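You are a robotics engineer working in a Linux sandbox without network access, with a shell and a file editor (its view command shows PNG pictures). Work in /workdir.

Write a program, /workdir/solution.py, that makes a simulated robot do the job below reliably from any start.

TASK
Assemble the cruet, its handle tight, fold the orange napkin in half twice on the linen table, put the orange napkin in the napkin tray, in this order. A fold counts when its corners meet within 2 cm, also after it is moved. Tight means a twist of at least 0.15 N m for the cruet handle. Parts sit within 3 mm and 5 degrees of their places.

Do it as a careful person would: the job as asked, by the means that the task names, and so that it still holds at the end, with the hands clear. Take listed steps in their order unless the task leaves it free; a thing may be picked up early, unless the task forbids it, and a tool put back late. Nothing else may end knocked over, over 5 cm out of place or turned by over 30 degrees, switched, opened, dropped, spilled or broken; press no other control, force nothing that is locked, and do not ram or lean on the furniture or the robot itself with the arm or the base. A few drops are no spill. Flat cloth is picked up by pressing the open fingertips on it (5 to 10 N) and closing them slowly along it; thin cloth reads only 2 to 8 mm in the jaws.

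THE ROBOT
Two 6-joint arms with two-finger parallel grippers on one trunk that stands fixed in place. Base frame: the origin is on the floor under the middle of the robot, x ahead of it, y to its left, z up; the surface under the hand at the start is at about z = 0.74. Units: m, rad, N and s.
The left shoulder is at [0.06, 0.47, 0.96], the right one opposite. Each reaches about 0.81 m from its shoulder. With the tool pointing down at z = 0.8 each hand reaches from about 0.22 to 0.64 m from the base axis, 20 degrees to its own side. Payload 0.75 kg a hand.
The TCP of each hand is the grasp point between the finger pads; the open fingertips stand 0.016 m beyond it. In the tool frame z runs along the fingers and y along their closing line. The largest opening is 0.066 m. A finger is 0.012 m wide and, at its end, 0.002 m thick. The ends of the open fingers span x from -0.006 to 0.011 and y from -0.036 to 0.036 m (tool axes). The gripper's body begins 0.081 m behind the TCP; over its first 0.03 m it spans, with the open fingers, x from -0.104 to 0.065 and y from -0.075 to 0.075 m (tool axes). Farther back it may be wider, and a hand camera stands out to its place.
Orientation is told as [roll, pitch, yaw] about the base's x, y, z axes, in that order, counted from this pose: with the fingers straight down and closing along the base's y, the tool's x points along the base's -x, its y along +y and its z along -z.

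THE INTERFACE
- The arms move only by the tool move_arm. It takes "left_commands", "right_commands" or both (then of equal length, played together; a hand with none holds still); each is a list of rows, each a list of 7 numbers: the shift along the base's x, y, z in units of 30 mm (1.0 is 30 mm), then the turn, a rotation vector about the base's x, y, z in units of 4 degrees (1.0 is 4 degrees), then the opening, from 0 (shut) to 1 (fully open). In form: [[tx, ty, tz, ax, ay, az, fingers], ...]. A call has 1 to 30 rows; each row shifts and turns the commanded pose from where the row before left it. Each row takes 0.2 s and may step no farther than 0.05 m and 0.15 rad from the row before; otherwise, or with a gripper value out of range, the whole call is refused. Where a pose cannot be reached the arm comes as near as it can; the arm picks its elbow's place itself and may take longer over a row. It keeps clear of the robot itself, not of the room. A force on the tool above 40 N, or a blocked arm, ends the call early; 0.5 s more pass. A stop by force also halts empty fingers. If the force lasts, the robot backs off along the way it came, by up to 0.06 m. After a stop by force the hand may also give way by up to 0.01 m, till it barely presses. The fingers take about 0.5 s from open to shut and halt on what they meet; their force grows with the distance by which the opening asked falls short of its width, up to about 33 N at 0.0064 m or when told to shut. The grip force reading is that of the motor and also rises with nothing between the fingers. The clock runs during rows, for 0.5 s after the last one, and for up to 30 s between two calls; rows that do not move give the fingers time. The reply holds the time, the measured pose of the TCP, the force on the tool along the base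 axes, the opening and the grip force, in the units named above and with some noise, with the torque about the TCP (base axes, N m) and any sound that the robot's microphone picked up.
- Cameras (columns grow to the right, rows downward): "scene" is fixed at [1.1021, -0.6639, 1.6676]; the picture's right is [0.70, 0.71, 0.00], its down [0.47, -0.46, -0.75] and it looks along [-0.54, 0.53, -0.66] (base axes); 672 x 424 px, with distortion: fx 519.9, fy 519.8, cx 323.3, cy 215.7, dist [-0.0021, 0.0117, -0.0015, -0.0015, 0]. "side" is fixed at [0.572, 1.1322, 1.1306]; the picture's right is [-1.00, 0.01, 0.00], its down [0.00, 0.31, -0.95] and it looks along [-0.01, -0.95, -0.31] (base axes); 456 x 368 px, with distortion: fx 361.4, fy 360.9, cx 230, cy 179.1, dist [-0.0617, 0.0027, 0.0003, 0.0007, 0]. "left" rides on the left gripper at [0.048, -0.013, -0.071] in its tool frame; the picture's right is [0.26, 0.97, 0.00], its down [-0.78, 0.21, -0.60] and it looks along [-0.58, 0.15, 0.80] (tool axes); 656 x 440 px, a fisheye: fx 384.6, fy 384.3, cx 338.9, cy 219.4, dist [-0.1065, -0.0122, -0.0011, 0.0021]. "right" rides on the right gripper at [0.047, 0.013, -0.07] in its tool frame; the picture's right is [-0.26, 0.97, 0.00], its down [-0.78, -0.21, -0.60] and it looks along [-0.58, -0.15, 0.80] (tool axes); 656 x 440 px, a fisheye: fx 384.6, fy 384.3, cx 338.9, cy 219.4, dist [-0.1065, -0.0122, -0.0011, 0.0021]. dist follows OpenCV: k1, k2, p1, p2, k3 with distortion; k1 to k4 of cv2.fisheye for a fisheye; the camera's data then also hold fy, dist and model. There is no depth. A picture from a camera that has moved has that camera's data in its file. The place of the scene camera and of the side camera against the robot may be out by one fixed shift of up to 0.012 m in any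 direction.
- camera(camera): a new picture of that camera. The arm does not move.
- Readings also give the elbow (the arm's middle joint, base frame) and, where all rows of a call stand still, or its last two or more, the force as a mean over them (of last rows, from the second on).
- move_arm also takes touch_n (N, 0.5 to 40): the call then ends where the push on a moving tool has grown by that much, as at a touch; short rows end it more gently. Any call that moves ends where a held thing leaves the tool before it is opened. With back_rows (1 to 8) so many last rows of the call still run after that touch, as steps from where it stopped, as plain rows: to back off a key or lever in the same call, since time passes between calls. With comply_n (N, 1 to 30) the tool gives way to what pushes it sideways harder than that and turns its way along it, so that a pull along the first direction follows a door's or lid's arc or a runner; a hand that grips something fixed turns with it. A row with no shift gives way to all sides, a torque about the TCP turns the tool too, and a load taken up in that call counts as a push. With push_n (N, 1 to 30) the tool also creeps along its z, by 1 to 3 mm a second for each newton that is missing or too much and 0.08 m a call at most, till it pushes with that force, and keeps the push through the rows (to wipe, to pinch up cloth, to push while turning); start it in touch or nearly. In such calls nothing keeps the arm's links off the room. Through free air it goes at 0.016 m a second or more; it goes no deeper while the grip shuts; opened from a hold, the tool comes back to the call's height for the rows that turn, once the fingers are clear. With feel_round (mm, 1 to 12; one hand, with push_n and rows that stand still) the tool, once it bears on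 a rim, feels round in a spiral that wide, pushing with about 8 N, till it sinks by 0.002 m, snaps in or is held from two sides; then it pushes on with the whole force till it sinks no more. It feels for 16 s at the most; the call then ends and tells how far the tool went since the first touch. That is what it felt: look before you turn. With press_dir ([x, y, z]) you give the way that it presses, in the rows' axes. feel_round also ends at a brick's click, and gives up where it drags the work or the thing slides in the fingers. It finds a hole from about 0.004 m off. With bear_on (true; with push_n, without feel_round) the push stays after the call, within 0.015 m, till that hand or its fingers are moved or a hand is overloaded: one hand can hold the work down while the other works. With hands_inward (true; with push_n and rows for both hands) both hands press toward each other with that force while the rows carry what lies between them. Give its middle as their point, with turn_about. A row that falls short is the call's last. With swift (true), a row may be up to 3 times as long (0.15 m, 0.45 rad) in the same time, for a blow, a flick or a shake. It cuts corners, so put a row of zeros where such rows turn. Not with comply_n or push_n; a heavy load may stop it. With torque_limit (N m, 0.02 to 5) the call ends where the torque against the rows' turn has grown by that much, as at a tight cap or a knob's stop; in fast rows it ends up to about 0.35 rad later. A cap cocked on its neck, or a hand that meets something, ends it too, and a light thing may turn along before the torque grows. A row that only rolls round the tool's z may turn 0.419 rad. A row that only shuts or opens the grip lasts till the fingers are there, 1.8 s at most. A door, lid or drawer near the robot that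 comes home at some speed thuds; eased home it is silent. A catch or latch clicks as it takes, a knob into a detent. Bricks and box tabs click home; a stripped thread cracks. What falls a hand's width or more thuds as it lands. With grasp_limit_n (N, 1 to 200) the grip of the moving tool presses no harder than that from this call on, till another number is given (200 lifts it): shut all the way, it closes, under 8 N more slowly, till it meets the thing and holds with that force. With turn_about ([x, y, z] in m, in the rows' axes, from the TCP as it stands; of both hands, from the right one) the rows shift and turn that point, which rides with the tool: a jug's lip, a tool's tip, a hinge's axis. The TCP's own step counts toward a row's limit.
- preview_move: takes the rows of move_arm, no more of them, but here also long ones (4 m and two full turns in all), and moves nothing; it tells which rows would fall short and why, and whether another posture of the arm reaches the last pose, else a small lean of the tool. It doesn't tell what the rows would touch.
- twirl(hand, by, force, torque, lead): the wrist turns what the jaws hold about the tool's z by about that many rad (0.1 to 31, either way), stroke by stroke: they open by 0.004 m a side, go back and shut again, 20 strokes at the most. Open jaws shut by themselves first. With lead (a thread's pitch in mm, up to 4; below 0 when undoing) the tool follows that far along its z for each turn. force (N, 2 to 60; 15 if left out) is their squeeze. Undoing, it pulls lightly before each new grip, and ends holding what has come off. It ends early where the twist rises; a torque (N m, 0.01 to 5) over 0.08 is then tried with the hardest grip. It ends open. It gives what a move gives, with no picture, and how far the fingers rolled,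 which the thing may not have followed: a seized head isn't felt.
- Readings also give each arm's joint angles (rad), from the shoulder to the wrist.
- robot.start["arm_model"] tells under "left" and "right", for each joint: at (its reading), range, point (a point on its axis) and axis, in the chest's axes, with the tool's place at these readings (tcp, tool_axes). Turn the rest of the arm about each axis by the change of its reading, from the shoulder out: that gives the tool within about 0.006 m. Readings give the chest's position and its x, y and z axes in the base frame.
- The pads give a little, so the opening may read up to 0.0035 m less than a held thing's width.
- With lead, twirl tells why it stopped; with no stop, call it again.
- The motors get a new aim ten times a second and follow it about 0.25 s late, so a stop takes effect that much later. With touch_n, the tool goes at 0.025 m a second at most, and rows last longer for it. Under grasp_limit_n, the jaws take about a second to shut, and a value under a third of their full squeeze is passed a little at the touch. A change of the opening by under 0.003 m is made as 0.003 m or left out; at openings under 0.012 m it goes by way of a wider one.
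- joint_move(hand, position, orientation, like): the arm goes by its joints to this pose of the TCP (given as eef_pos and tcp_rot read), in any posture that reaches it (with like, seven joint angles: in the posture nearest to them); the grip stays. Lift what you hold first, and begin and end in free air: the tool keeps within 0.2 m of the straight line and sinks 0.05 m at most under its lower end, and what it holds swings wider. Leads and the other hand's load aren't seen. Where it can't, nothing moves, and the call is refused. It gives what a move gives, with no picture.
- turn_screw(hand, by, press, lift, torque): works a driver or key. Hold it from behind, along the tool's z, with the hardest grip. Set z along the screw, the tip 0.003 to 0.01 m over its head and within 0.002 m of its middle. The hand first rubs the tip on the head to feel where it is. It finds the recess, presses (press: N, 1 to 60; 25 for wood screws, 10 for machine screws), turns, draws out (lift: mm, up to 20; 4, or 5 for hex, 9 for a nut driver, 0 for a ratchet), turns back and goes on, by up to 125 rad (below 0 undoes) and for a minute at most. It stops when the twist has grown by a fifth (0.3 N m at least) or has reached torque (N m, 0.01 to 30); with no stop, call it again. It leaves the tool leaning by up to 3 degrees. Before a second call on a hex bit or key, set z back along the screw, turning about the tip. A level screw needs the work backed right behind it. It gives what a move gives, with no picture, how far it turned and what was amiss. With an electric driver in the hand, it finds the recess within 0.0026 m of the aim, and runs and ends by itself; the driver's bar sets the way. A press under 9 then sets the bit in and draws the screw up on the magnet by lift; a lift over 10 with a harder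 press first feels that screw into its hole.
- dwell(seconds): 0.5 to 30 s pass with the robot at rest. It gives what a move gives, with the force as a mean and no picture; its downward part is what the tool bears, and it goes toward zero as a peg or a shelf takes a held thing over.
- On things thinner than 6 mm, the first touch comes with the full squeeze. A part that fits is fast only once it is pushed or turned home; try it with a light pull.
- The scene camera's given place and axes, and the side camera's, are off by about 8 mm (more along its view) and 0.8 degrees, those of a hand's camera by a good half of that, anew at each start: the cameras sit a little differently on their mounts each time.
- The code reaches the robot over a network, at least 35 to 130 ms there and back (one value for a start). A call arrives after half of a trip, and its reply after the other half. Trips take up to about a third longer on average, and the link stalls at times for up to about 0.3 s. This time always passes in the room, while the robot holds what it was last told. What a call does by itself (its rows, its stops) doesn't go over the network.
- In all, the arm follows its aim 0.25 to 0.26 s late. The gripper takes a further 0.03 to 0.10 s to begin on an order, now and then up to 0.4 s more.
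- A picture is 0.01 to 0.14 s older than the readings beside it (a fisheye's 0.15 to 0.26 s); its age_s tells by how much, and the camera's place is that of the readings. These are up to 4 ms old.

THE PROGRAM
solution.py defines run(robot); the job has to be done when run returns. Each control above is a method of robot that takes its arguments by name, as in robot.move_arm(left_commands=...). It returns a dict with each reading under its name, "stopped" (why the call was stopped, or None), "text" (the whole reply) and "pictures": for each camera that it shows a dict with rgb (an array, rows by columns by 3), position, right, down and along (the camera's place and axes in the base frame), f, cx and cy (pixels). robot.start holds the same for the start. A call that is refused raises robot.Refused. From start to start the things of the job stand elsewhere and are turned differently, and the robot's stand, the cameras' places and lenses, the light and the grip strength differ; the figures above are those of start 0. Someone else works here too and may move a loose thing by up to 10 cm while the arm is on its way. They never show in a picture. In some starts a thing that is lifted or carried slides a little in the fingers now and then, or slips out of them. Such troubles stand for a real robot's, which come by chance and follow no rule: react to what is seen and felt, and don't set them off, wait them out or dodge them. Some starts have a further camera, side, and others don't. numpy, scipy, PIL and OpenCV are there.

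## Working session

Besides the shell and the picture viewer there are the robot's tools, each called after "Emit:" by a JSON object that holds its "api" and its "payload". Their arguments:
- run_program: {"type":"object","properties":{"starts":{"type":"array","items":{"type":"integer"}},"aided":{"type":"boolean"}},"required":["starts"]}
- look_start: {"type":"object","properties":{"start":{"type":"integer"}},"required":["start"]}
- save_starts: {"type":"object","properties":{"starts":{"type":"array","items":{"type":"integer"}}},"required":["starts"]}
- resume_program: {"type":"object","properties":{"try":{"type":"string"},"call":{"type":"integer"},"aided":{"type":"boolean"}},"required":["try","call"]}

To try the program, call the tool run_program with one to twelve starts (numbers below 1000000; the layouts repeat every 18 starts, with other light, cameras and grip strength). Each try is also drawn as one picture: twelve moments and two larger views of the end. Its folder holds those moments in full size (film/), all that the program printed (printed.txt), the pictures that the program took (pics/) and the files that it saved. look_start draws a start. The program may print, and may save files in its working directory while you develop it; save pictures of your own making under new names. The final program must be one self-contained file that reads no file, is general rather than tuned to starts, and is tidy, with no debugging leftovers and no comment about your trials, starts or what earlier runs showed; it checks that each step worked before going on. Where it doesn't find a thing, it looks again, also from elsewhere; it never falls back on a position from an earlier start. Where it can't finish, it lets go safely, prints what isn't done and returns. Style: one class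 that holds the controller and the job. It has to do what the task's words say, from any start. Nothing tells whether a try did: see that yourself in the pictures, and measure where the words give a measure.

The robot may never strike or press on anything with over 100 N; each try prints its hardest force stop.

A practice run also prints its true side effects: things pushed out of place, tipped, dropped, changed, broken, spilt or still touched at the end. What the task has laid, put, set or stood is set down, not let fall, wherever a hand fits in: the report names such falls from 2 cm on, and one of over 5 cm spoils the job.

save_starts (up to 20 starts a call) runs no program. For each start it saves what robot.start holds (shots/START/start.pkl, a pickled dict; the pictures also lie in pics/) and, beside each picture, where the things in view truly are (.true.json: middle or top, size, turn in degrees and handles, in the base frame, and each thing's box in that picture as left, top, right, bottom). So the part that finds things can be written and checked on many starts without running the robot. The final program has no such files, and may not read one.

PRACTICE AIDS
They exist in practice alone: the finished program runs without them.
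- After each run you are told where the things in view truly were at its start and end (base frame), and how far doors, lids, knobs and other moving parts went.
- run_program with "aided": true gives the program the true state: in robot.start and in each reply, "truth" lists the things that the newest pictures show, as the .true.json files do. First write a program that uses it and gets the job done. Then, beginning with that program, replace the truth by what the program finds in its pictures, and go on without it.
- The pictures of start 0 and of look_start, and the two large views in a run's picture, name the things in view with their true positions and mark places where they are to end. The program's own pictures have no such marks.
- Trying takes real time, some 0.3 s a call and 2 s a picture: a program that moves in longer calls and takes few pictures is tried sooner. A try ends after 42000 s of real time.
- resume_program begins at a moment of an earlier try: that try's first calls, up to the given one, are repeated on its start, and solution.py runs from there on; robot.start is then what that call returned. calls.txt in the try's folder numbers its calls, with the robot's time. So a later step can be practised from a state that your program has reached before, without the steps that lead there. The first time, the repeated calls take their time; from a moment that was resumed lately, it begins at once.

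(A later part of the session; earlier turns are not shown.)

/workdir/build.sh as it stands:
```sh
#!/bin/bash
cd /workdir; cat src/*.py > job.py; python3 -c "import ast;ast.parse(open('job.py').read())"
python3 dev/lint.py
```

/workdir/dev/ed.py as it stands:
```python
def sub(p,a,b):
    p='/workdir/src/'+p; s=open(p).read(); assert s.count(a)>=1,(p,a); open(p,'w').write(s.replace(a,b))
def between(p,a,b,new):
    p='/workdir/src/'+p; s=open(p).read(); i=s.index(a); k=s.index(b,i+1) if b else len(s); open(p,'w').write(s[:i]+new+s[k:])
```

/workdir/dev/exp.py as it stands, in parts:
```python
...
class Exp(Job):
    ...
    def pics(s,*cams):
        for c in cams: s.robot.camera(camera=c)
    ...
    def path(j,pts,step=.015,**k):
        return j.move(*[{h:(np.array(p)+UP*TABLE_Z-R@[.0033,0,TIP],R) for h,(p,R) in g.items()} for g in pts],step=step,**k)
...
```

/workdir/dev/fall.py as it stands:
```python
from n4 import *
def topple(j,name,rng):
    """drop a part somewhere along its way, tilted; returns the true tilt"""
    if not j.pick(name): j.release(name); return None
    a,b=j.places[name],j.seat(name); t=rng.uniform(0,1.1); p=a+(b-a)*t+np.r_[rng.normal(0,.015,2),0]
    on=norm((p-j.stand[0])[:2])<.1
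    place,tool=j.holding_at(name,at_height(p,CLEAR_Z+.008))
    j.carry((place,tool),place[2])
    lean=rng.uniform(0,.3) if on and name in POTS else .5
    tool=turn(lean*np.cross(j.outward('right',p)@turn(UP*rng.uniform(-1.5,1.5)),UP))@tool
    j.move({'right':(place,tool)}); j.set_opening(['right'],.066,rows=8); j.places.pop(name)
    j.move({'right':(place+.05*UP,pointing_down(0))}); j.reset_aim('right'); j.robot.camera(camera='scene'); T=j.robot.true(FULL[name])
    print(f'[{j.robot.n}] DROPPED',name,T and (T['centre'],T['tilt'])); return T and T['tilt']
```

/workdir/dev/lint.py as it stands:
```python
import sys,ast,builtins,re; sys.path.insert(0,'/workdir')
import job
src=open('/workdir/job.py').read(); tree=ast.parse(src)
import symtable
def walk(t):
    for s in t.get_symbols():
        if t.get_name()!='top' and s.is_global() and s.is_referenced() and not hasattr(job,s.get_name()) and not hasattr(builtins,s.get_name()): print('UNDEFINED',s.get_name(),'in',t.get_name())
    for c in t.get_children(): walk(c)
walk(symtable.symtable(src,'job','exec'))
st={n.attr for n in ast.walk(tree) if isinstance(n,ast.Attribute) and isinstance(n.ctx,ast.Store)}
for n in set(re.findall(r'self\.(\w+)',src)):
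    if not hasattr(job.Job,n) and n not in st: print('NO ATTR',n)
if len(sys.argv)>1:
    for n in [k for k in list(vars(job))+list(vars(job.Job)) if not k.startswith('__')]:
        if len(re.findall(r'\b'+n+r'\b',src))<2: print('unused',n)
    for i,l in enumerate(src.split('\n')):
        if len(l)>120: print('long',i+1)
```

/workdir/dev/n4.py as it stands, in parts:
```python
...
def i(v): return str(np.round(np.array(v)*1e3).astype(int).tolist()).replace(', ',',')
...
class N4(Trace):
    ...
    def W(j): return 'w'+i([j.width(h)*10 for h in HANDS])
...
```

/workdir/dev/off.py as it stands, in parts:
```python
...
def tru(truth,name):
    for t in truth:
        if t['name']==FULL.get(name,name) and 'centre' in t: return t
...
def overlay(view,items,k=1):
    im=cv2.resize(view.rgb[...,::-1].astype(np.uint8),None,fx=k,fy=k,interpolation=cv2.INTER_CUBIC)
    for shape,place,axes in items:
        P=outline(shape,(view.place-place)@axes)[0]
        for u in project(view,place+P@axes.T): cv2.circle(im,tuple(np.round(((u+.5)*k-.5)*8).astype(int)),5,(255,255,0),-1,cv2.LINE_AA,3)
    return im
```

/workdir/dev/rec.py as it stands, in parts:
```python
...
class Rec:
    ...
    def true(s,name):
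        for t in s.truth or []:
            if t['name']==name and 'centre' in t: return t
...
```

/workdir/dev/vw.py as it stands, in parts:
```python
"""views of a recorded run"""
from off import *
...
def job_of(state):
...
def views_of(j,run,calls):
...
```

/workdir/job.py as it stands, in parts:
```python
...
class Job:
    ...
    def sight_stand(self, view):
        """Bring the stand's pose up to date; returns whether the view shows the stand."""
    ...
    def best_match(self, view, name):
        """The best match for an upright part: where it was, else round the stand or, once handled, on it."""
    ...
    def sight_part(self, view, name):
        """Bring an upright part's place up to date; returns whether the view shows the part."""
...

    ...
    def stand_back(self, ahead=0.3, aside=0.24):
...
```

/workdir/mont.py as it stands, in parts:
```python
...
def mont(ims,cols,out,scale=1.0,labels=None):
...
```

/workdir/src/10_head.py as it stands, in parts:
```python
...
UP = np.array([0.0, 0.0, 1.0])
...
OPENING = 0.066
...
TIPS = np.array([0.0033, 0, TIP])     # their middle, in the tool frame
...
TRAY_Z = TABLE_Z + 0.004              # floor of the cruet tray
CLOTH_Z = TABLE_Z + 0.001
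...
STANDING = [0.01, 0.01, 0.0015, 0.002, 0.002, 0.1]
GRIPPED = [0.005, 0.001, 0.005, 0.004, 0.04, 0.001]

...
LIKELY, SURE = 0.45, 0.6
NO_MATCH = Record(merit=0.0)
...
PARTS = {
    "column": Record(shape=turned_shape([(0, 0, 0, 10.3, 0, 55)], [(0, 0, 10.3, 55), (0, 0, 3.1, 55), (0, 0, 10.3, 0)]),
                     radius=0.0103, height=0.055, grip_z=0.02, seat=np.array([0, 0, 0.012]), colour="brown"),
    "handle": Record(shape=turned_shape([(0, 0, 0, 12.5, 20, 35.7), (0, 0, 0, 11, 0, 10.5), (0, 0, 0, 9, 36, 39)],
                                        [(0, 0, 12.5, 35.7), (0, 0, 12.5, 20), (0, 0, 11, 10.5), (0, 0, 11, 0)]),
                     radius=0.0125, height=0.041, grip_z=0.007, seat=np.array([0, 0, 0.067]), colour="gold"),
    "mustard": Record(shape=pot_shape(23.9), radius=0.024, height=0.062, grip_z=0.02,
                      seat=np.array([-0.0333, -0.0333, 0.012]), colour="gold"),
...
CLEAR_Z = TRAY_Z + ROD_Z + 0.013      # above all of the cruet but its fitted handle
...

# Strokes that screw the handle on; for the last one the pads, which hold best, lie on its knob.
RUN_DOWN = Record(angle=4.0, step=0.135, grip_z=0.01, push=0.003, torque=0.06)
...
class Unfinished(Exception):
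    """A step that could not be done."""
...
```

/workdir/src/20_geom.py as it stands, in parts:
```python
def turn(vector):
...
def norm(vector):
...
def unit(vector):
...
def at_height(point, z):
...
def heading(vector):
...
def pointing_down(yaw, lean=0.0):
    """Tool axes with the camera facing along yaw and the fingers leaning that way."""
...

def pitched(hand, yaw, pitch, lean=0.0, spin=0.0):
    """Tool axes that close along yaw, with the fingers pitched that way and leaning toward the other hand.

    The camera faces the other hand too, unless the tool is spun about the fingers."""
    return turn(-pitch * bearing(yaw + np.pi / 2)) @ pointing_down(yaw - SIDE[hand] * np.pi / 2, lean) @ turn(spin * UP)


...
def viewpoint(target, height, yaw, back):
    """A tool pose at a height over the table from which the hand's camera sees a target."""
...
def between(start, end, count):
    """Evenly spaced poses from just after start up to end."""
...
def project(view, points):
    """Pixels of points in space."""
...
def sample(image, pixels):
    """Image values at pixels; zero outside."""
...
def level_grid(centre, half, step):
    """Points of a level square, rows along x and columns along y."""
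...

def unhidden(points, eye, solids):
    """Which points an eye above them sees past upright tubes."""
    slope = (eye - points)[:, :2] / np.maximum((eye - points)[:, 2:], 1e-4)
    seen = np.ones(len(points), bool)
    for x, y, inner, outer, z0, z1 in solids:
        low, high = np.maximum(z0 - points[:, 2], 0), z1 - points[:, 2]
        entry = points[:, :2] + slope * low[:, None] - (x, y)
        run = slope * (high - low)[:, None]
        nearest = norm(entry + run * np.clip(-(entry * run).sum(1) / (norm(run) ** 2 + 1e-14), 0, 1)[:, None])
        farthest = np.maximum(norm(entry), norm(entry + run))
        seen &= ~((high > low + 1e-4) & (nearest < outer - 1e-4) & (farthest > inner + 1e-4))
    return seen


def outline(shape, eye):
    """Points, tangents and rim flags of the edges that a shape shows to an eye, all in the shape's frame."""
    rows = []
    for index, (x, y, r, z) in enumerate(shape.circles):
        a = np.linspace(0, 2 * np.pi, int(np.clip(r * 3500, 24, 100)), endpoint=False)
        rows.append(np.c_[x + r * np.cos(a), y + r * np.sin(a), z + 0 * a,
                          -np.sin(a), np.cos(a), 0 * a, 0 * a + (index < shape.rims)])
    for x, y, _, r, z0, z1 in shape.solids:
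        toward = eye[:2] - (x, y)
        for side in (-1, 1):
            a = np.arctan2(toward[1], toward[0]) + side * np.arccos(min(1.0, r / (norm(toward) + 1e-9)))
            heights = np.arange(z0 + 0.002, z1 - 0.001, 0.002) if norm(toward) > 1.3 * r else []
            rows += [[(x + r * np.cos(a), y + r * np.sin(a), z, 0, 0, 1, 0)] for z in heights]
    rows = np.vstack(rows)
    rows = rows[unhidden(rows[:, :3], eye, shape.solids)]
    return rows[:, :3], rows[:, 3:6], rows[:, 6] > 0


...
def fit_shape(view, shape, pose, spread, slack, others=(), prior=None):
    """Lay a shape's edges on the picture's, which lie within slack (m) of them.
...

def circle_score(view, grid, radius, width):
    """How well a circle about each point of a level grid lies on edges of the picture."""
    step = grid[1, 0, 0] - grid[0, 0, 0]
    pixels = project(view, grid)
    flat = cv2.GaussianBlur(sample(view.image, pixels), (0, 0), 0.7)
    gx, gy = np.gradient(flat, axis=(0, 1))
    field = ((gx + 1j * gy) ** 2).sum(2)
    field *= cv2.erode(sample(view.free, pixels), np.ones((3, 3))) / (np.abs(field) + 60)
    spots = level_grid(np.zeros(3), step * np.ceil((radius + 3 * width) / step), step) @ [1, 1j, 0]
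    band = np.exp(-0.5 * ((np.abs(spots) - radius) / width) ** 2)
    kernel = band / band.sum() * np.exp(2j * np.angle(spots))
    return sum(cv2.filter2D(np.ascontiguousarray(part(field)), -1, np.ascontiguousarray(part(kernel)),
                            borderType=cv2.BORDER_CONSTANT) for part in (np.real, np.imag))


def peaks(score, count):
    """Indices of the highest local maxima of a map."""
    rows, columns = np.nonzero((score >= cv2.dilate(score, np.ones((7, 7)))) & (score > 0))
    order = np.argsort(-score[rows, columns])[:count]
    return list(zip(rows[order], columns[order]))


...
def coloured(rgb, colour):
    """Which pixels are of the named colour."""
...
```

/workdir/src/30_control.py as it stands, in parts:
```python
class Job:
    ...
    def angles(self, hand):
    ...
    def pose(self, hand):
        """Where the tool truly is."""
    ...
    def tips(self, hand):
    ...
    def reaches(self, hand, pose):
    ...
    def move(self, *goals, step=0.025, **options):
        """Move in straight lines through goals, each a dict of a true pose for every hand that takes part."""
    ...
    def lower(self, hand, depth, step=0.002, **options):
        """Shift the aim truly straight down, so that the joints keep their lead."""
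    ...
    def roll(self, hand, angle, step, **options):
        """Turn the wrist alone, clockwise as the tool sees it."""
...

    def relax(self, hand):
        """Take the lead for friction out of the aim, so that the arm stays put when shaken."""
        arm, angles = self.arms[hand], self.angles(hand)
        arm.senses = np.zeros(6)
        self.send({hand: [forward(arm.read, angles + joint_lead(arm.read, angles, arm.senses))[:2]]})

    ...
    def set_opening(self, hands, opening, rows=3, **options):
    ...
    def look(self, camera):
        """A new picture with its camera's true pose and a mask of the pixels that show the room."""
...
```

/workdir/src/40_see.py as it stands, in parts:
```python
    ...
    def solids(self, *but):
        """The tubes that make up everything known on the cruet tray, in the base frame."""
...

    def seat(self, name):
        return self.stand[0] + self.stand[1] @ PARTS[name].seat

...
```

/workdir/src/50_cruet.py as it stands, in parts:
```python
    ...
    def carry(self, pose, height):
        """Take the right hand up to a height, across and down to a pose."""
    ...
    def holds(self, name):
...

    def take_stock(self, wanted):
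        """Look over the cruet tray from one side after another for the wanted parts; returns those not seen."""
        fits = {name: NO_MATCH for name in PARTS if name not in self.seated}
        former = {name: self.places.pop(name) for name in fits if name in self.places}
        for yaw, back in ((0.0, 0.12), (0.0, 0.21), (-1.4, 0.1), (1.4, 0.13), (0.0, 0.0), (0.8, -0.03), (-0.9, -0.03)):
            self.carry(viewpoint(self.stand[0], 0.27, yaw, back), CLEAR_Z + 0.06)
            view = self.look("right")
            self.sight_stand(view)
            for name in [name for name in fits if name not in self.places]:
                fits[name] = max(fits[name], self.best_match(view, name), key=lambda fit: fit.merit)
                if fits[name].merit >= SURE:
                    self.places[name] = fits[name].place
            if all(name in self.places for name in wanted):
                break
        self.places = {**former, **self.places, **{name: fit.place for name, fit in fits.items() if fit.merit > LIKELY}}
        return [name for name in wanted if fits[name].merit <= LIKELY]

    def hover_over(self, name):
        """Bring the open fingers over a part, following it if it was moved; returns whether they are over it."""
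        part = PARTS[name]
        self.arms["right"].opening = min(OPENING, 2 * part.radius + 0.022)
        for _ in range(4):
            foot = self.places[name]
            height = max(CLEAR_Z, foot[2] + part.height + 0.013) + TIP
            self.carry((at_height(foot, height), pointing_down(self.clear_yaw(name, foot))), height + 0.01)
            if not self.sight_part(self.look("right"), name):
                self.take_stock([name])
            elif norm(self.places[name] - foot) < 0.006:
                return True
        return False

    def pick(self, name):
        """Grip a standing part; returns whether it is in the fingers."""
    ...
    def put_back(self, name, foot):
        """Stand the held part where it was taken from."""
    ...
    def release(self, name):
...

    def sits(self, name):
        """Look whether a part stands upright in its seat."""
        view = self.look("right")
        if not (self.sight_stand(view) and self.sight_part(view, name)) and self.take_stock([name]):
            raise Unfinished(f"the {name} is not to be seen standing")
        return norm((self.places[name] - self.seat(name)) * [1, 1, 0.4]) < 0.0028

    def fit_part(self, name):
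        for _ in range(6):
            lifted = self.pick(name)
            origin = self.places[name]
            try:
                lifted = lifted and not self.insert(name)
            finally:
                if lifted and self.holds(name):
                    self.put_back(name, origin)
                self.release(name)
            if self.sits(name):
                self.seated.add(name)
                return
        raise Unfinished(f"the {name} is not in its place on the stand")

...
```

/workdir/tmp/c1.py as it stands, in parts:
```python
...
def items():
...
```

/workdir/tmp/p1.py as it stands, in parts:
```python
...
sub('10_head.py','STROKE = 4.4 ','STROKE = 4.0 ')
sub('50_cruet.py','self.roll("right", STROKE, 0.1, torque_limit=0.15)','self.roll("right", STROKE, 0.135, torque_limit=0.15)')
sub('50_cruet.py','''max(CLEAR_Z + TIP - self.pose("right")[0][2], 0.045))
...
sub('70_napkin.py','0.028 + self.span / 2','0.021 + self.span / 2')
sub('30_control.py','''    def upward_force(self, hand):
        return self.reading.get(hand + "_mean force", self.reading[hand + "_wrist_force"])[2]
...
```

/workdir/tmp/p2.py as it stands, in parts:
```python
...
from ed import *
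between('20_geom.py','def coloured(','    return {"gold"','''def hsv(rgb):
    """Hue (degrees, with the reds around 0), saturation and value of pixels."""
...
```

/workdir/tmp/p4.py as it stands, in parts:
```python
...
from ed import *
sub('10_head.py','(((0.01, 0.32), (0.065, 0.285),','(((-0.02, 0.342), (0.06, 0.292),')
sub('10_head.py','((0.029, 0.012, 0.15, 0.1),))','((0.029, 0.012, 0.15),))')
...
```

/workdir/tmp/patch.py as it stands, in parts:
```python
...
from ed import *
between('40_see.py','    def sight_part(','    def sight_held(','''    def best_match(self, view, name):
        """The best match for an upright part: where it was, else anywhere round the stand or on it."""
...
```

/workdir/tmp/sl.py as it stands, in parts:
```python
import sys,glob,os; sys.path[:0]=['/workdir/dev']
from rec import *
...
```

View /workdir/tmp/m.png

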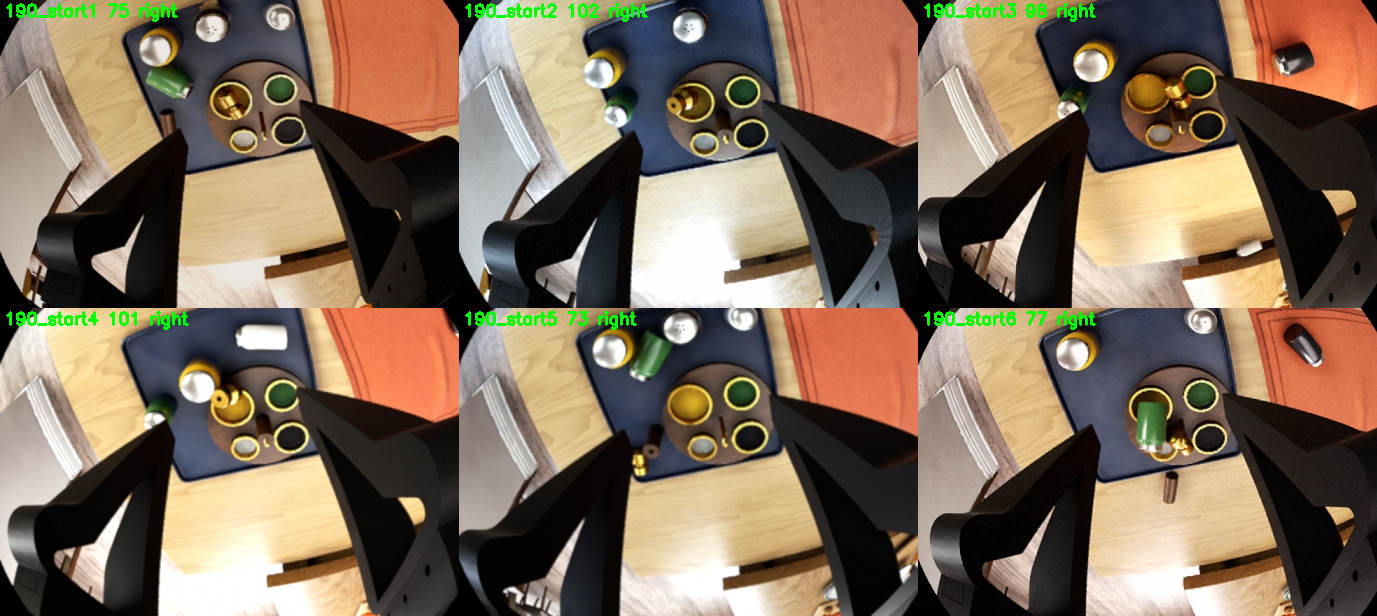

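```bash
cd /workdir; mkdir -p tmp/v189; cp src/*.py tmp/v189/; cat > tmp/p.py <<'E'
import sys; sys.path[:0]=['/workdir/dev']
from ed import *
between('20_geom.py','def unhidden(','def outline(','''def unhidden(points, eye, solids):
    """Which points an eye sees past upright tubes."""
    rays, seen = eye - points, np.ones(len(points), bool)
    for x, y, inner, outer, z0, z1 in solids:
        first, last = np.sort(np.clip(([[z0], [z1]] - points[:, 2]) / (rays[:, 2] + 1e-9), 0, 1), 0)
        entry = points[:, :2] + rays[:, :2] * first[:, None] - (x, y)
        run = rays[:, :2] * (last - first)[:, None]
        nearest = norm(entry + run * np.clip(-(entry * run).sum(1) / (norm(run) ** 2 + 1e-14), 0, 1)[:, None])
        farthest = np.maximum(norm(entry), norm(entry + run))
        seen &= ~((last > first + 5e-4) & (nearest < outer - 1e-4) & (farthest > inner + 1e-4))
    return seen


''')
between('20_geom.py','def circle_score(','def peaks(','''def edge_field(view, grid):
    """A picture's edges on a level grid, as complex numbers up to 1 long with twice their normal's angle."""
    pixels = project(view, grid)
    gx, gy = np.gradient(cv2.GaussianBlur(sample(view.image, pixels), (0, 0), 0.7), axis=(0, 1))
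    field = ((gx + 1j * gy) ** 2).sum(2)
    return field * cv2.erode(sample(view.free, pixels), np.ones((3, 3))) / (np.abs(field) + 60)


def correlate(field, pattern):
    return sum(cv2.filter2D(np.ascontiguousarray(part(field)), -1, np.ascontiguousarray(part(pattern)),
                            borderType=cv2.BORDER_CONSTANT) for part in (np.real, np.imag))


def circle_score(view, grid, radius, width):
    """How well a circle about each point of a level grid lies on edges of the picture."""
    step = grid[1, 0, 0] - grid[0, 0, 0]
    spots = level_grid(np.zeros(3), step * np.ceil((radius + 3 * width) / step), step) @ [1, 1j, 0]
    band = np.exp(-0.5 * ((np.abs(spots) - radius) / width) ** 2)
    return correlate(edge_field(view, grid), band / band.sum() * np.exp(2j * np.angle(spots)))


def bar_scores(view, grid, radius, length, yaws):
    """For each yaw, how well the two sides of a bar about each point of a level grid lie on edges of the picture."""
    step, field = grid[1, 0, 0] - grid[0, 0, 0], edge_field(view, grid)
    spots = level_grid(np.zeros(3), step * np.ceil(length / step), step) @ [1, 1j, 0] * np.exp(-1j * yaws)[:, None, None]
    bands = np.exp(-0.5 * ((np.abs(spots.imag) - radius) / step) ** 2) * (np.abs(spots.real) < length / 2)
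    return np.array([correlate(field, -band / band.sum() * np.exp(2j * yaw)) for band, yaw in zip(bands, yaws)])


''')
sub('20_geom.py','def pitched(','''def tipped(yaw, tilt):
    """The axes of a thing that has tipped over backward from yaw."""
    return turn(UP * yaw) @ turn([0, -tilt, 0])


def pitched(''')
sub('10_head.py','GRIPPED = ','FALLEN = [0.01, 0.01, 0.006, 0.2, 0.2, 0.2]\nGRIPPED = ')
sub('40_see.py','    def seat(self, name):','''    def fit_fallen(self, view, name, middle, axes):
        """Fit a part that lies or leans to a picture, and judge the match by its edges and the colour of its side."""
        part, others = PARTS[name], self.solids(name)
        fit = fit_shape(view, part.shape, (middle - axes[:, 2] * part.waist, axes), FALLEN, 0.005, others)
        fit = fit_shape(view, part.shape, (fit.place, fit.axes), FALLEN, 0.002, others)
        fit.middle, fit.tilt = fit.place + fit.axes[:, 2] * part.waist, np.arccos(fit.axes[2, 2])
        ways = fit.axes[:, 2] * part.waist, unit(np.cross(fit.axes[:, 2], fit.middle - view.place)) * part.radius
        pixels = project(view, fit.middle + level_grid(np.zeros(3), 0.8, 0.2)[..., :2] @ ways)
        share = np.mean(coloured(sample(view.rgb, pixels), part.colour) * sample(view.free, pixels))
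        fit.share = share
        fit.merit = fit.support * min(1.0, share / 0.7) * min(1.0, fit.count / 100)
        return fit

    def search_fallen(self, view, name, near, half):
        """The best match for a part that lies or leans within half of near."""
        part, yaws, fits = PARTS[name], np.radians(np.arange(0, 180, 12)), []
        for rise, tilts in ((0.0, [1.57]), (0.022, [1.57, 1.1, 0.5])):
            grid = level_grid(at_height(near, TRAY_Z + part.radius + rise), half, 0.0015)
            tint = cv2.blur(np.float32(coloured(sample(view.rgb, project(view, grid)), part.colour)), (11, 11))
            scores = bar_scores(view, grid, 1.05 * part.radius, 2 * part.waist, yaws) * np.minimum(tint, 0.6)
            fits += [self.fit_fallen(view, name, grid[peak], tipped(yaws[scores.argmax(0)[peak]] + flip, tilt))
                     for peak in peaks(scores.max(0), 8) for flip in (0, np.pi) for tilt in tilts]
        return max(fits, key=lambda fit: fit.merit, default=NO_MATCH)

    def seat(self, name):''')
s=open('/workdir/src/10_head.py').read()
s=s.replace('height=0.055, ','height=0.055, waist=0.028, ').replace('height=0.041, ','height=0.041, waist=0.022, ').replace('height=0.062, ','height=0.062, waist=0.025, ')
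open('/workdir/src/10_head.py','w').write(s)
E
python3 tmp/p.py; ./build.sh; cat > tmp/l1.py <<'E'
import sys; sys.path[:0]=['/workdir/dev','/workdir']
from vw import *; import re
cases=[(f'190_start{s}','fallen',[int(x) for x in re.findall(r'VIEW (\d+)',open(f'/workdir/runs/190_start{s}/out.txt').read())]) for s in range(1,7)]+[('154_start22','fit_part7*',[85,87,89,91,93]),('178_start26','fit_part90',[104,106,108,110,112])]
ims=[];L=[]
for run,st,calls in cases:
    j=job_of(f'{run}/{st}'); V=views_of(j,run,calls)
    for name in PARTS:
        T=[tru(v.truth,name) for v in V]; t=next((x for x in T if x),None)
        if not t or t['tilt']<5 or t['centre'][2]<0: continue
        print(run[-7:],name,t['tilt'],end=': '); t0=time.time(); F=[]
        for v in V:
            f=j.search_fallen(v,name,j.stand[0],.33)
            if not f.merit: print('--',end=' | '); continue
            e=(f.place+f.axes[:,2]*PARTS[name].height/2-t['centre'])*1e3; F.append((f,v))
            print(f'{f.merit:.2f}'[1:], f'e{norm(e[:2]):.0f},{e[2]:.0f} t{np.degrees(f.tilt):.0f} y{np.degrees(heading(f.axes[:,2])):.0f}' if norm(e[:2])<20 else 'X',end=' | ')
        print(f'{(time.time()-t0)/5:.1f}s')
        f,v=max(F,key=lambda x:x[0].merit); c=project(v,f.middle)*2
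        ims.append(cv2.getRectSubPix(overlay(v,[(PARTS[name].shape,f.place,f.axes)],2),(200,200),tuple(map(float,c)))); L.append(f'{f.merit:.2f}')
mont(ims,7,'/workdir/tmp/m.png',1.,L)
E
rm tmp/m.png; python3 tmp/l1.py
```

```text
_start1 column 90: .67 X | .83 X | .80 e7,-5 t90 y176 | .99 e3,-1 t89 y166 | .68 X | 3.8s
_start1 handle 93: .52 X | .56 e7,8 t82 y-169 | .64 X | .48 X | .59 X | 4.3s
_start1 oregano 90: .73 e7,7 t87 y42 | .40 e20,18 t101 y11 | .75 e7,7 t91 y41 | .66 e3,-3 t104 y44 | .53 e7,11 t88 y42 | 4.7s
_start1 pepper 13: .44 X | .72 X | .52 X | .55 X | .62 X | 5.3s
_start2 handle 146: .61 X | .79 e7,-0 t17 y144 | .54 X | .54 X | .59 e10,14 t58 y47 | 4.3s
_start3 handle 79: .33 X | .49 X | .48 X | .54 X | .49 X | 4.5s
_start3 pepper 91: .91 e9,7 t88 y-79 | .67 X | .69 X | .58 X | .53 X | 5.2s
_start3 salt 90: .70 X | .64 X | .72 X | .51 X | .65 X | 4.0s
_start4 handle 152: .45 e9,-1 t90 y14 | .56 e7,-12 t70 y-158 | .54 X | .37 X | .35 X | 4.1s
_start4 pepper 91: .41 X | .67 X | .88 X | .57 X | .45 X | 4.5s
_start4 salt 90: .63 e2,9 t89 y-103 | .64 e5,4 t90 y77 | .77 e4,5 t111 y-108 | .38 X | .51 X | 4.7s
_start5 handle 93: .41 X | .69 e13,17 t72 y178 | .55 X | .51 X | .65 e5,17 t27 y146 | 4.3s
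_start5 oregano 90: .66 e3,-3 t108 y-45 | .47 e7,6 t88 y-25 | .61 e4,-1 t104 y-55 | .72 X | .12 X | 4.8s
_start6 column 90: .00 e5,-3 t90 y-18 | .96 e1,1 t90 y-18 | .67 X | .75 X | .99 e4,-3 t90 y-18 | 4.0s
_start6 handle 74: .39 X | .41 X | .39 X | .55 X | .42 X | 4.7s
_start6 oregano 63: .84 e1,5 t58 y-20 | .84 e7,8 t64 y-20 | .63 e8,-5 t73 y-23 | .71 e15,-30 t80 y-8 | .86 e2,2 t61 y-19 | 4.8s
_start6 pepper 91: .79 X | .82 X | .89 X | .61 X | .61 X | 5.4s
start22 salt 91: .93 e11,10 t85 y139 | .51 X | .46 X | .82 e9,-5 t119 y108 | .54 X | 5.4s
start26 oregano 62: .86 e5,5 t60 y25 | .86 e11,10 t64 y24 | .72 e2,-3 t77 y18 | .62 e8,-2 t91 y39 | .46 e3,-11 t75 y-156 | 4.7s
```

View /workdir/tmp/m.png

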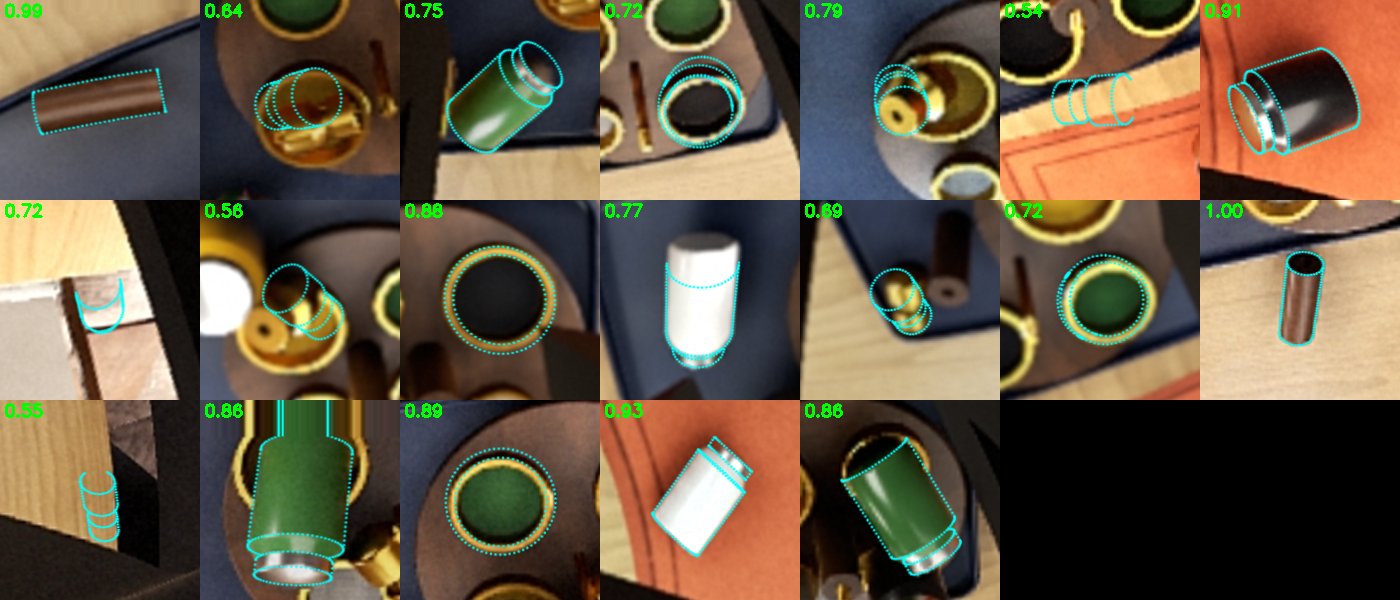

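```bash
cd /workdir; cat > tmp/p.py <<'E'
import sys; sys.path[:0]=['/workdir/dev']
from ed import *
sub('10_head.py','FALLEN = [0.01, 0.01, 0.006, 0.2, 0.2, 0.2]\n','LYING = [0.01, 0.01, 0.0005, 0.005, 0.005, 0.2]\nLEANING = [0.01, 0.01, 0.002, 0.03, 0.03, 0.2]\n')
between('40_see.py','    def fit_fallen(','    def seat(self, name):','''    def fit_fallen(self, view, name, middle, axes, spread):
        """Fit a part that lies or leans to a picture, and judge the match by its edges and the colour of its side."""
        part, others = PARTS[name], self.solids(name)
        prior = middle - axes[:, 2] * part.waist, axes
        fit = max((fit_shape(view, part.shape, (prior[0] + axes[:, 2] * shift, axes), spread, 0.004, others, prior)
                   for shift in (-0.006, 0.006)), key=lambda fit: fit.support)
        axis = fit.axes[:, 2]
        fit.middle, fit.yaw, fit.tilt = fit.place + axis * part.waist, heading(-axis), np.arccos(axis[2])
        across = np.cross(axis, unit(fit.middle - view.place))
        side = fit.middle + level_grid(np.zeros(3), 0.8, 0.2)[..., :2] @ [axis * part.waist, unit(across) * part.radius]
        pixels = project(view, side)
        share = np.mean(coloured(sample(view.rgb, pixels), part.colour) * sample(view.free, pixels))
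        fit.merit = fit.support * np.minimum([share / 0.7, fit.count / 100, (norm(across) / 0.75) ** 2], 1).prod()
        return fit

    def search_fallen(self, view, name, near, half):
        """The best match for a part within half of near that lies on the table, or lies or leans on something."""
        part, yaws, fits = PARTS[name], np.radians(np.arange(0, 180, 12)), []
        for rise, tilts, spread in ((-0.002, [1.57], LYING), (0.02, [1.57, 1.1, 0.7], LEANING)):
            grid = level_grid(at_height(near, TRAY_Z + part.radius + rise), half + 0.035, 0.0015)
            tint = cv2.blur(np.float32(coloured(sample(view.rgb, project(view, grid)), part.colour)), (11, 11))
            scores = bar_scores(view, grid, 1.05 * part.radius, 2 * part.waist, yaws) * np.minimum(tint, 0.6)
            fits += [self.fit_fallen(view, name, grid[peak], tipped(yaws[scores.argmax(0)[peak]] + flip, tilt), spread)
                     for peak in peaks(scores.max(0), 5) for flip in (0, np.pi) for tilt in tilts]
        return max(fits, key=lambda fit: fit.merit, default=NO_MATCH)

''')
E
python3 tmp/p.py; ./build.sh; sed -i 's/j.stand\[0\],.33)/j.stand[0],.3)/;s/mont(ims,7,.*/mont(ims,10,"\/workdir\/tmp\/m.png",.7,L)/' tmp/l1.py; rm tmp/m.png; python3 tmp/l1.py
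```

```text
_start1 column 90: .66 X | .86 X | .83 e4,-2 t90 y175 | .88 e3,-2 t90 y166 | .67 X | 3.4s
_start1 handle 93: .39 X | .56 e6,8 t90 y11 | .51 X | .48 X | .54 X | 2.5s
_start1 oregano 90: .50 e19,-1 t90 y-139 | .32 X | .73 e4,-1 t90 y42 | .68 e4,-1 t90 y41 | .38 e10,-1 t90 y42 | 3.3s
_start1 pepper 13: .43 X | .62 X | .54 X | .44 X | .37 X | 3.8s
_start2 handle 146: .39 X | .58 e11,-22 t90 y-20 | .49 X | .41 X | .54 e6,-0 t90 y28 | 2.4s
_start3 handle 79: .37 X | .46 X | .45 X | .57 X | .49 X | 3.3s
_start3 pepper 91: .78 e6,2 t90 y-80 | .65 X | .46 X | .55 X | .40 X | 3.3s
_start3 salt 90: .62 X | .62 X | .55 X | .30 X | .61 X | 3.6s
_start4 handle 152: .49 e15,-11 t90 y15 | .52 e13,-12 t89 y-163 | .41 X | .38 X | .31 X | 3.1s
_start4 pepper 91: .40 X | .63 X | .48 X | .52 X | .41 X | 3.2s
_start4 salt 90: .54 e8,-2 t90 y-103 | .63 e11,20 t64 y90 | .81 e8,18 t90 y-103 | .42 X | .51 X | 2.9s
_start5 handle 93: .40 X | .59 e14,-3 t90 y173 | .43 X | .50 X | .58 e12,-2 t90 y4 | 3.3s
_start5 oregano 90: .67 e6,16 t93 y-47 | .52 e5,-2 t90 y-27 | .57 e3,-1 t90 y-45 | .69 e1,-1 t90 y-45 | .08 X | 3.5s
_start6 column 90: .00 e1,2 t90 y-18 | .76 e1,2 t90 y-18 | .71 X | .74 X | .99 e1,2 t90 y-18 | 3.6s
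_start6 handle 74: .49 e6,1 t62 y9 | .53 e6,1 t90 y-164 | .42 X | .44 X | .39 X | 2.7s
_start6 oregano 63: .62 e5,1 t60 y-19 | .71 e17,-4 t91 y-15 | .76 e2,-2 t63 y-18 | .58 e3,-3 t92 y-2 | .58 e3,2 t42 y-15 | 3.2s
_start6 pepper 91: .84 e3,2 t90 y42 | .64 X | .51 X | .48 X | .51 X | 3.3s
start22 salt 91: .79 e5,2 t90 y137 | .49 X | .37 X | .76 e6,2 t90 y138 | .53 X | 3.5s
start26 oregano 62: .62 e8,1 t39 y27 | .81 e4,1 t62 y25 | .56 e13,-25 t90 y12 | .72 e2,1 t64 y29 | .51 e6,-25 t90 y24 | 3.5s
```

View /workdir/tmp/m.png

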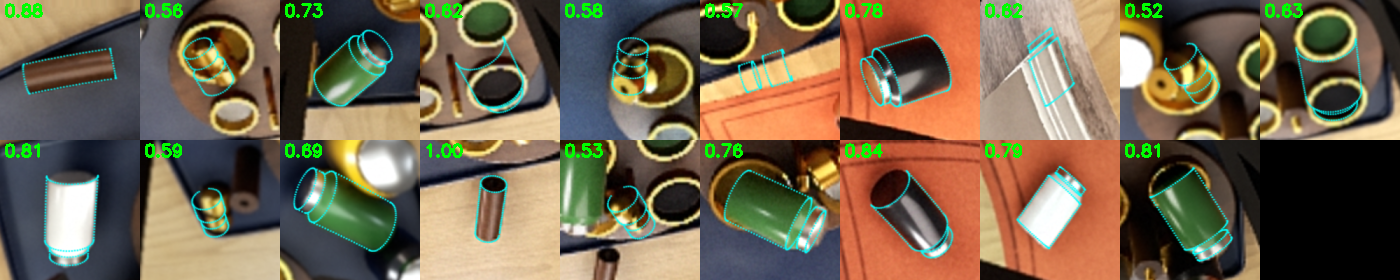

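```bash
cd /workdir; cat > tmp/p.py <<'E'
import sys; sys.path[:0]=['/workdir/dev']
from ed import *
sub('10_head.py','# Strokes that screw','''# Where a fallen part is stood up again: on the open table, with the hand tipping square to the arm.
RIGHTING = Record(origin=np.array([0.42, -0.06, CLOTH_Z]), yaw=-0.72, lean=0.87)

# Strokes that screw''')
sub('20_geom.py','def pitched(','''def astride(part, middle, yaw, lean=0.0):
    """The tool pose with the fingers on both sides of a part's middle."""
    tool = pointing_down(yaw, lean)
    return middle + tool @ (UP * min(0.012, part.radius - 0.004) - TIPS), tool


def pitched(''')
between('50_cruet.py','    def take_stock(','    def hover_over(','''    def tray_views(self):
        """Pictures of the cruet tray and the table round it, from one side after another."""
        for yaw, back in ((0.0, 0.12), (0.0, 0.21), (-1.4, 0.1), (1.4, 0.13), (0.0, 0.0), (0.8, -0.03), (-0.9, -0.03),
                          (-1.15, 0.32)):
            self.carry(viewpoint(self.stand[0], 0.27, yaw, back), CLEAR_Z + 0.06)
            view = self.look("right")
            self.sight_stand(view)
            yield view

    def take_stock(self, wanted):
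        """Look for the wanted parts; returns those that are not seen standing."""
        fits = {name: NO_MATCH for name in PARTS if name not in self.seated}
        former = {name: self.places.pop(name) for name in fits if name in self.places}
        for view in self.tray_views():
            for name in [name for name in fits if name not in self.places]:
                fits[name] = max(fits[name], self.best_match(view, name), key=lambda fit: fit.merit)
                if fits[name].merit >= SURE:
                    self.places[name] = fits[name].place
            if all(name in self.places for name in wanted):
                break
        self.places = {**former, **self.places, **{name: fit.place for name, fit in fits.items() if fit.merit > LIKELY}}
        return [name for name in wanted if fits[name].merit <= LIKELY]

''')
sub('50_cruet.py','''            if not self.sight_part(self.look("right"), name):
                self.take_stock([name])
            elif norm(self.places[name] - foot) < 0.006:
                return True
''','''            if self.sight_part(self.look("right"), name):
                if norm(self.places[name] - foot) < 0.006:
                    return True
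            elif self.take_stock([name]):
                break
''')
between('50_cruet.py','    def sits(','    def fit_part(','''    def hover_over_fallen(self, name, fit):
        """Bring the open fingers over a match for a fallen part; returns the match from there, or None."""
        self.arms["right"].opening = min(OPENING, 2 * PARTS[name].radius + 0.018)
        for _ in range(3):
            spot, outward = at_height(fit.middle, CLEAR_Z + 0.02), heading(self.outward("right", fit.middle))
            self.unroll("right")
            if not self.reaches("right", astride(PARTS[name], spot, outward)):
                break
            for yaw in (outward, fit.yaw):
                self.carry(astride(PARTS[name], spot, yaw), CLEAR_Z + 0.05)
            before, fit = fit, self.search_fallen(self.look("right"), name, fit.middle, 0.03)
            if fit.merit < LIKELY:
                break
            if norm((fit.middle - before.middle)[:2]) < 0.01 and np.cos(fit.yaw - before.yaw) > 0.9:
                return fit
        return None

    def pick_fallen(self, name):
        """Grip a part that lies or leans across its middle; returns its tilt."""
        fits = [self.search_fallen(view, name, self.stand[0], 0.3) for view in self.tray_views()]
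        for fit in sorted(fits, key=lambda fit: -fit.merit):
            fit = fit.merit > LIKELY and self.hover_over_fallen(name, fit)
            if fit:
                self.move(*[{"right": astride(PARTS[name], fit.middle + UP * rise, fit.yaw)} for rise in (0.06, 0.0)],
                          step=0.006, touch_n=12)
                self.set_opening(["right"], 0, rows=4)
                return fit.tilt
        raise Unfinished(f"the {name} is not to be seen within reach")

    def stand_up(self, name):
        """Lay a fallen part on the open table, grip it anew from nearer its top and stand it there."""
        def at(height, lean):
            return astride(part, RIGHTING.origin + UP * height, RIGHTING.yaw, lean)

        part = PARTS[name]
        self.stand_back()
        tilt = self.pick_fallen(name)
        if self.holds(name):
            self.rise("right", CLEAR_Z + 0.045 - self.pose("right")[0][2])
            self.unroll("right")
            self.carry(at(part.radius + 0.012, np.pi / 2 - tilt), CLEAR_Z)
        if self.holds(name):
            self.lower("right", 0.014)
            self.set_opening(["right"], 2 * part.radius + 0.008)
            self.move({"right": at(part.radius, RIGHTING.lean)})
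            self.set_opening(["right"], 0, rows=4)
            self.move(*[{"right": at(0.045, RIGHTING.lean - swing)} for swing in (0.0, np.pi / 2)])
        if self.holds(name):
            self.lower("right", 0.048 - part.waist)
        self.release(name)
        self.places[name] = RIGHTING.origin

    def sits(self, name):
        """Look whether a part stands upright in its seat, and stand it up if it has fallen over."""
        view = self.look("right")
        if not (self.sight_stand(view) and self.sight_part(view, name)) and self.take_stock([name]):
            self.stand_up(name)
        return norm((self.places[name] - self.seat(name)) * [1, 1, 0.4]) < 0.0028

''')
sub('30_control.py','    def relax(','''    def unroll(self, hand):
        """Turn the wrist to the middle of its range."""
        self.roll(hand, -self.angles(hand)[5], 0.145)

    def relax(''')
E
python3 tmp/p.py; ./build.sh; cat >> dev/fall.py <<'E'
def tl(s,n):
    t=s.robot.true(FULL[n]); return t and f"true{i(t['centre'])} tilt{t['tilt']}"
class F(N4):
    def search_fallen(s,v,n,near,half):
        f=super().search_fallen(v,n,near,half)
        if half<.1 and f.merit: print(f'[{s.robot.n}] close {f.merit:.2f}',i(f.place+f.axes[:,2]*PARTS[n].height/2),f'tilt{np.degrees(f.tilt):.0f} yaw{np.degrees(f.yaw):.0f}',tl(s,n))
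        return f
    def stand_up(s,n):
        s.busy=(FULL[n],); so=s.set_opening
        def f(*a,**k):
            r=so(*a,**k); s.pics('scene','right'); print(f'[{s.robot.n}] opening',s.W(),i(s.tips('right')),tl(s,n)); return r
        s.set_opening=f
        try: super().stand_up(n)
        except Unfinished as e: print('FAIL',e)
        finally: del s.set_opening
        s.pics('right'); print(f'[{s.robot.n}] STOOD',n,tl(s,n))
E
cat > solution.py <<'E'
import sys; sys.path[:0]=['/workdir/dev']
from fall import *
def run(robot):
    j=F(robot,'190_start6/fallen')
    for n,dx in (('pepper',(.1,-.04,0)),('oregano',(.02,.04,0)),('column',(-.09,.09,0)),('handle',(-.06,-.05,0))):
        job.RIGHTING.origin=np.array([.42,-.06,CLOTH_Z]); j.stand_up(n)
        t=j.robot.true(FULL[n])
        if t and t['tilt']<3 and j.pick(n):
            j.put_back(n,dict(pepper=np.array([.355,-.342,TRAY_Z]),oregano=np.array([.433,-.45,TRAY_Z]),column=np.array([.5,-.45,TRAY_Z]),handle=np.array([.55,-.42,TRAY_Z]))[n]); j.release(n)
E
```

```text
(no output)
```

Emit:
{"api": "resume_program", "payload": {"try": "190_start6", "call": 74, "aided": true}}

```text
start 6: the program ran to its end; ended at 596 s after 185 calls; force stops 1, the hardest at 40 N; side effects: none; picture: runs/191_start6/film.png
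truly, at the start (base frame, m): salt pot middle [0.355, -0.272, 0.775], turned -90.0 degrees; pepper pot middle [0.355, -0.342, 0.775], turned -90.0 degrees; oregano pot middle [0.433, -0.45, 0.775], turned -90.0 degrees; mustard pot middle [0.352, -0.418, 0.775], turned -90.0 degrees; cruet column middle [0.5, -0.45, 0.771], turned -90.0 degrees; cruet handle middle [0.55, -0.42, 0.764], turned -90.0 degrees; orange napkin middle [0.513, -0.011, 0.741], its own corners [[0.324, 0.155, 0.741], [0.35, -0.2, 0.741], [0.7, -0.173, 0.741], [0.675, 0.173, 0.741]], 98% lying open; linen table top [0.545, -0.02, 0.74], turned -90.0 degrees; napkin tray top [0.445, 0.32, 0.745], turned -90.0 degrees; cruet tray middle [0.445, -0.36, 0.746], turned -90.0 degrees; cruet stand middle [0.489, -0.324, 0.783], turned -90.0 degrees; napkin tray middle [0.445, 0.32, 0.755], turned -90.0 degrees
truly, at the end (base frame, m): salt pot middle [0.355, -0.272, 0.775], turned -90.0 degrees; pepper pot middle [0.396, 0.007, 0.761], turned -22.0 degrees; oregano pot middle [0.506, -0.133, 0.758], turned -133.0 degrees; mustard pot middle [0.352, -0.418, 0.775], turned -90.0 degrees; cruet column middle [0.418, -0.062, 0.75], turned -131.0 degrees; cruet handle middle [0.509, -0.33, 0.776], turned -49.0 degrees; orange napkin middle [0.512, -0.007, 0.741], its own corners [[0.327, 0.16, 0.741], [0.345, -0.186, 0.741], [0.698, -0.174, 0.741], [0.676, 0.173, 0.741]], 96% lying open; linen table top [0.545, -0.02, 0.74], turned -90.0 degrees; napkin tray top [0.445, 0.32, 0.745], turned -90.0 degrees; cruet tray middle [0.445, -0.36, 0.746], turned -90.0 degrees; cruet stand middle [0.489, -0.322, 0.783], turned -90.0 degrees; napkin tray middle [0.445, 0.32, 0.755], turned -90.0 degrees
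```

```bash
cd /workdir; cut -c1-170 runs/191*/out.txt
```

```text
[98] close 0.34 [402,-128,787] tilt40 yaw40 true[407,-124,761] tilt91
[103] close 0.36 [409,-122,782] tilt89 yaw-138 true[407,-124,761] tilt91
[107] close 0.39 [338,-300,763] tilt90 yaw-90 true[407,-124,761] tilt91
[111] close 0.46 [396,-135,763] tilt90 yaw44 true[407,-124,761] tilt91
[115] opening w[659,405] [400,-134,750] true[408,-124,761] tilt91
[122] opening w[659,505] [418,-62,747] true[426,-70,761] tilt91
[126] opening w[659,406] [427,-67,756] true[429,-69,761] tilt91
  !! [127] pepper pot (427.0 -69.0 771.0) -> (418.0 -59.0 773.0) -16.0 tilt 179
[132] opening w[659,556] [417,-53,775] true[419,-54,771] tilt180
[135] STOOD pepper true[419,-54,771] tilt180
[158] close 0.72 [477,-362,786] tilt63 yaw162 true[475,-361,786] tilt63
[162] opening w[659,353] [471,-365,772] true[470,-365,785] tilt65
  ** [165] stopped in row 18 (right hand): the force on the tool passed its limit at 40 N (the readings are from after th
  !! [165] pepper pot (418.0 -59.0 773.0) -> (423.0 -53.0 772.0) -16.0 tilt 173
  !! [165] oregano pot (468.0 -364.0 880.0) -> (428.0 -55.0 822.0) 49.0 tilt 87
[169] opening w[659,451] [438,-59,807] true[435,-52,820] tilt83
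  !! [170] pepper pot (423.0 -53.0 772.0) -> (399.0 -29.0 761.0) 16.0 tilt 90
  !! [171] pepper pot (399.0 -29.0 761.0) -> (403.0 -9.0 761.0) -10.0 tilt 91
[173] opening w[659,0] [431,-60,768] true[507,-133,758] tilt91
[178] opening w[659,512] [418,-50,797] true[507,-133,758] tilt91
[181] STOOD oregano true[507,-133,758] tilt91
[204] close 0.59 [614,-370,773] tilt89 yaw-17 true[611,-367,750] tilt90
[208] close 0.83 [612,-366,751] tilt90 yaw-18 true[611,-367,750] tilt90
[212] opening w[659,183] [609,-366,742] true[611,-367,750] tilt90
[219] opening w[659,284] [417,-62,742] true[420,-63,750] tilt90
  !! [220] pepper pot (403.0 -9.0 761.0) -> (400.0 8.0 761.0) -22.0 tilt 91
[223] opening w[659,140] [429,-61,761] true[425,-57,750] tilt90
  ** [224] stopped in row 3 (right hand): the held thing left the tool; the commanded pose is now the measured one
[228] opening w[659,350] [425,-63,790] true[418,-62,750] tilt90
[231] STOOD column true[418,-62,750] tilt90
[254] close 0.30 [585,-307,754] tilt90 yaw94 true[509,-330,776] tilt74
[258] close 0.24 [216,-257,777] tilt63 yaw98 true[509,-330,776] tilt74
FAIL the handle is not to be seen within reach
[259] STOOD handle true[509,-330,776] tilt74
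```

```bash
cd /workdir; rm tmp/m.png; python3 tmp/pick.py 3 0.66 191:98,103,158,122r,126r,223r
```

```text
(no output)
```

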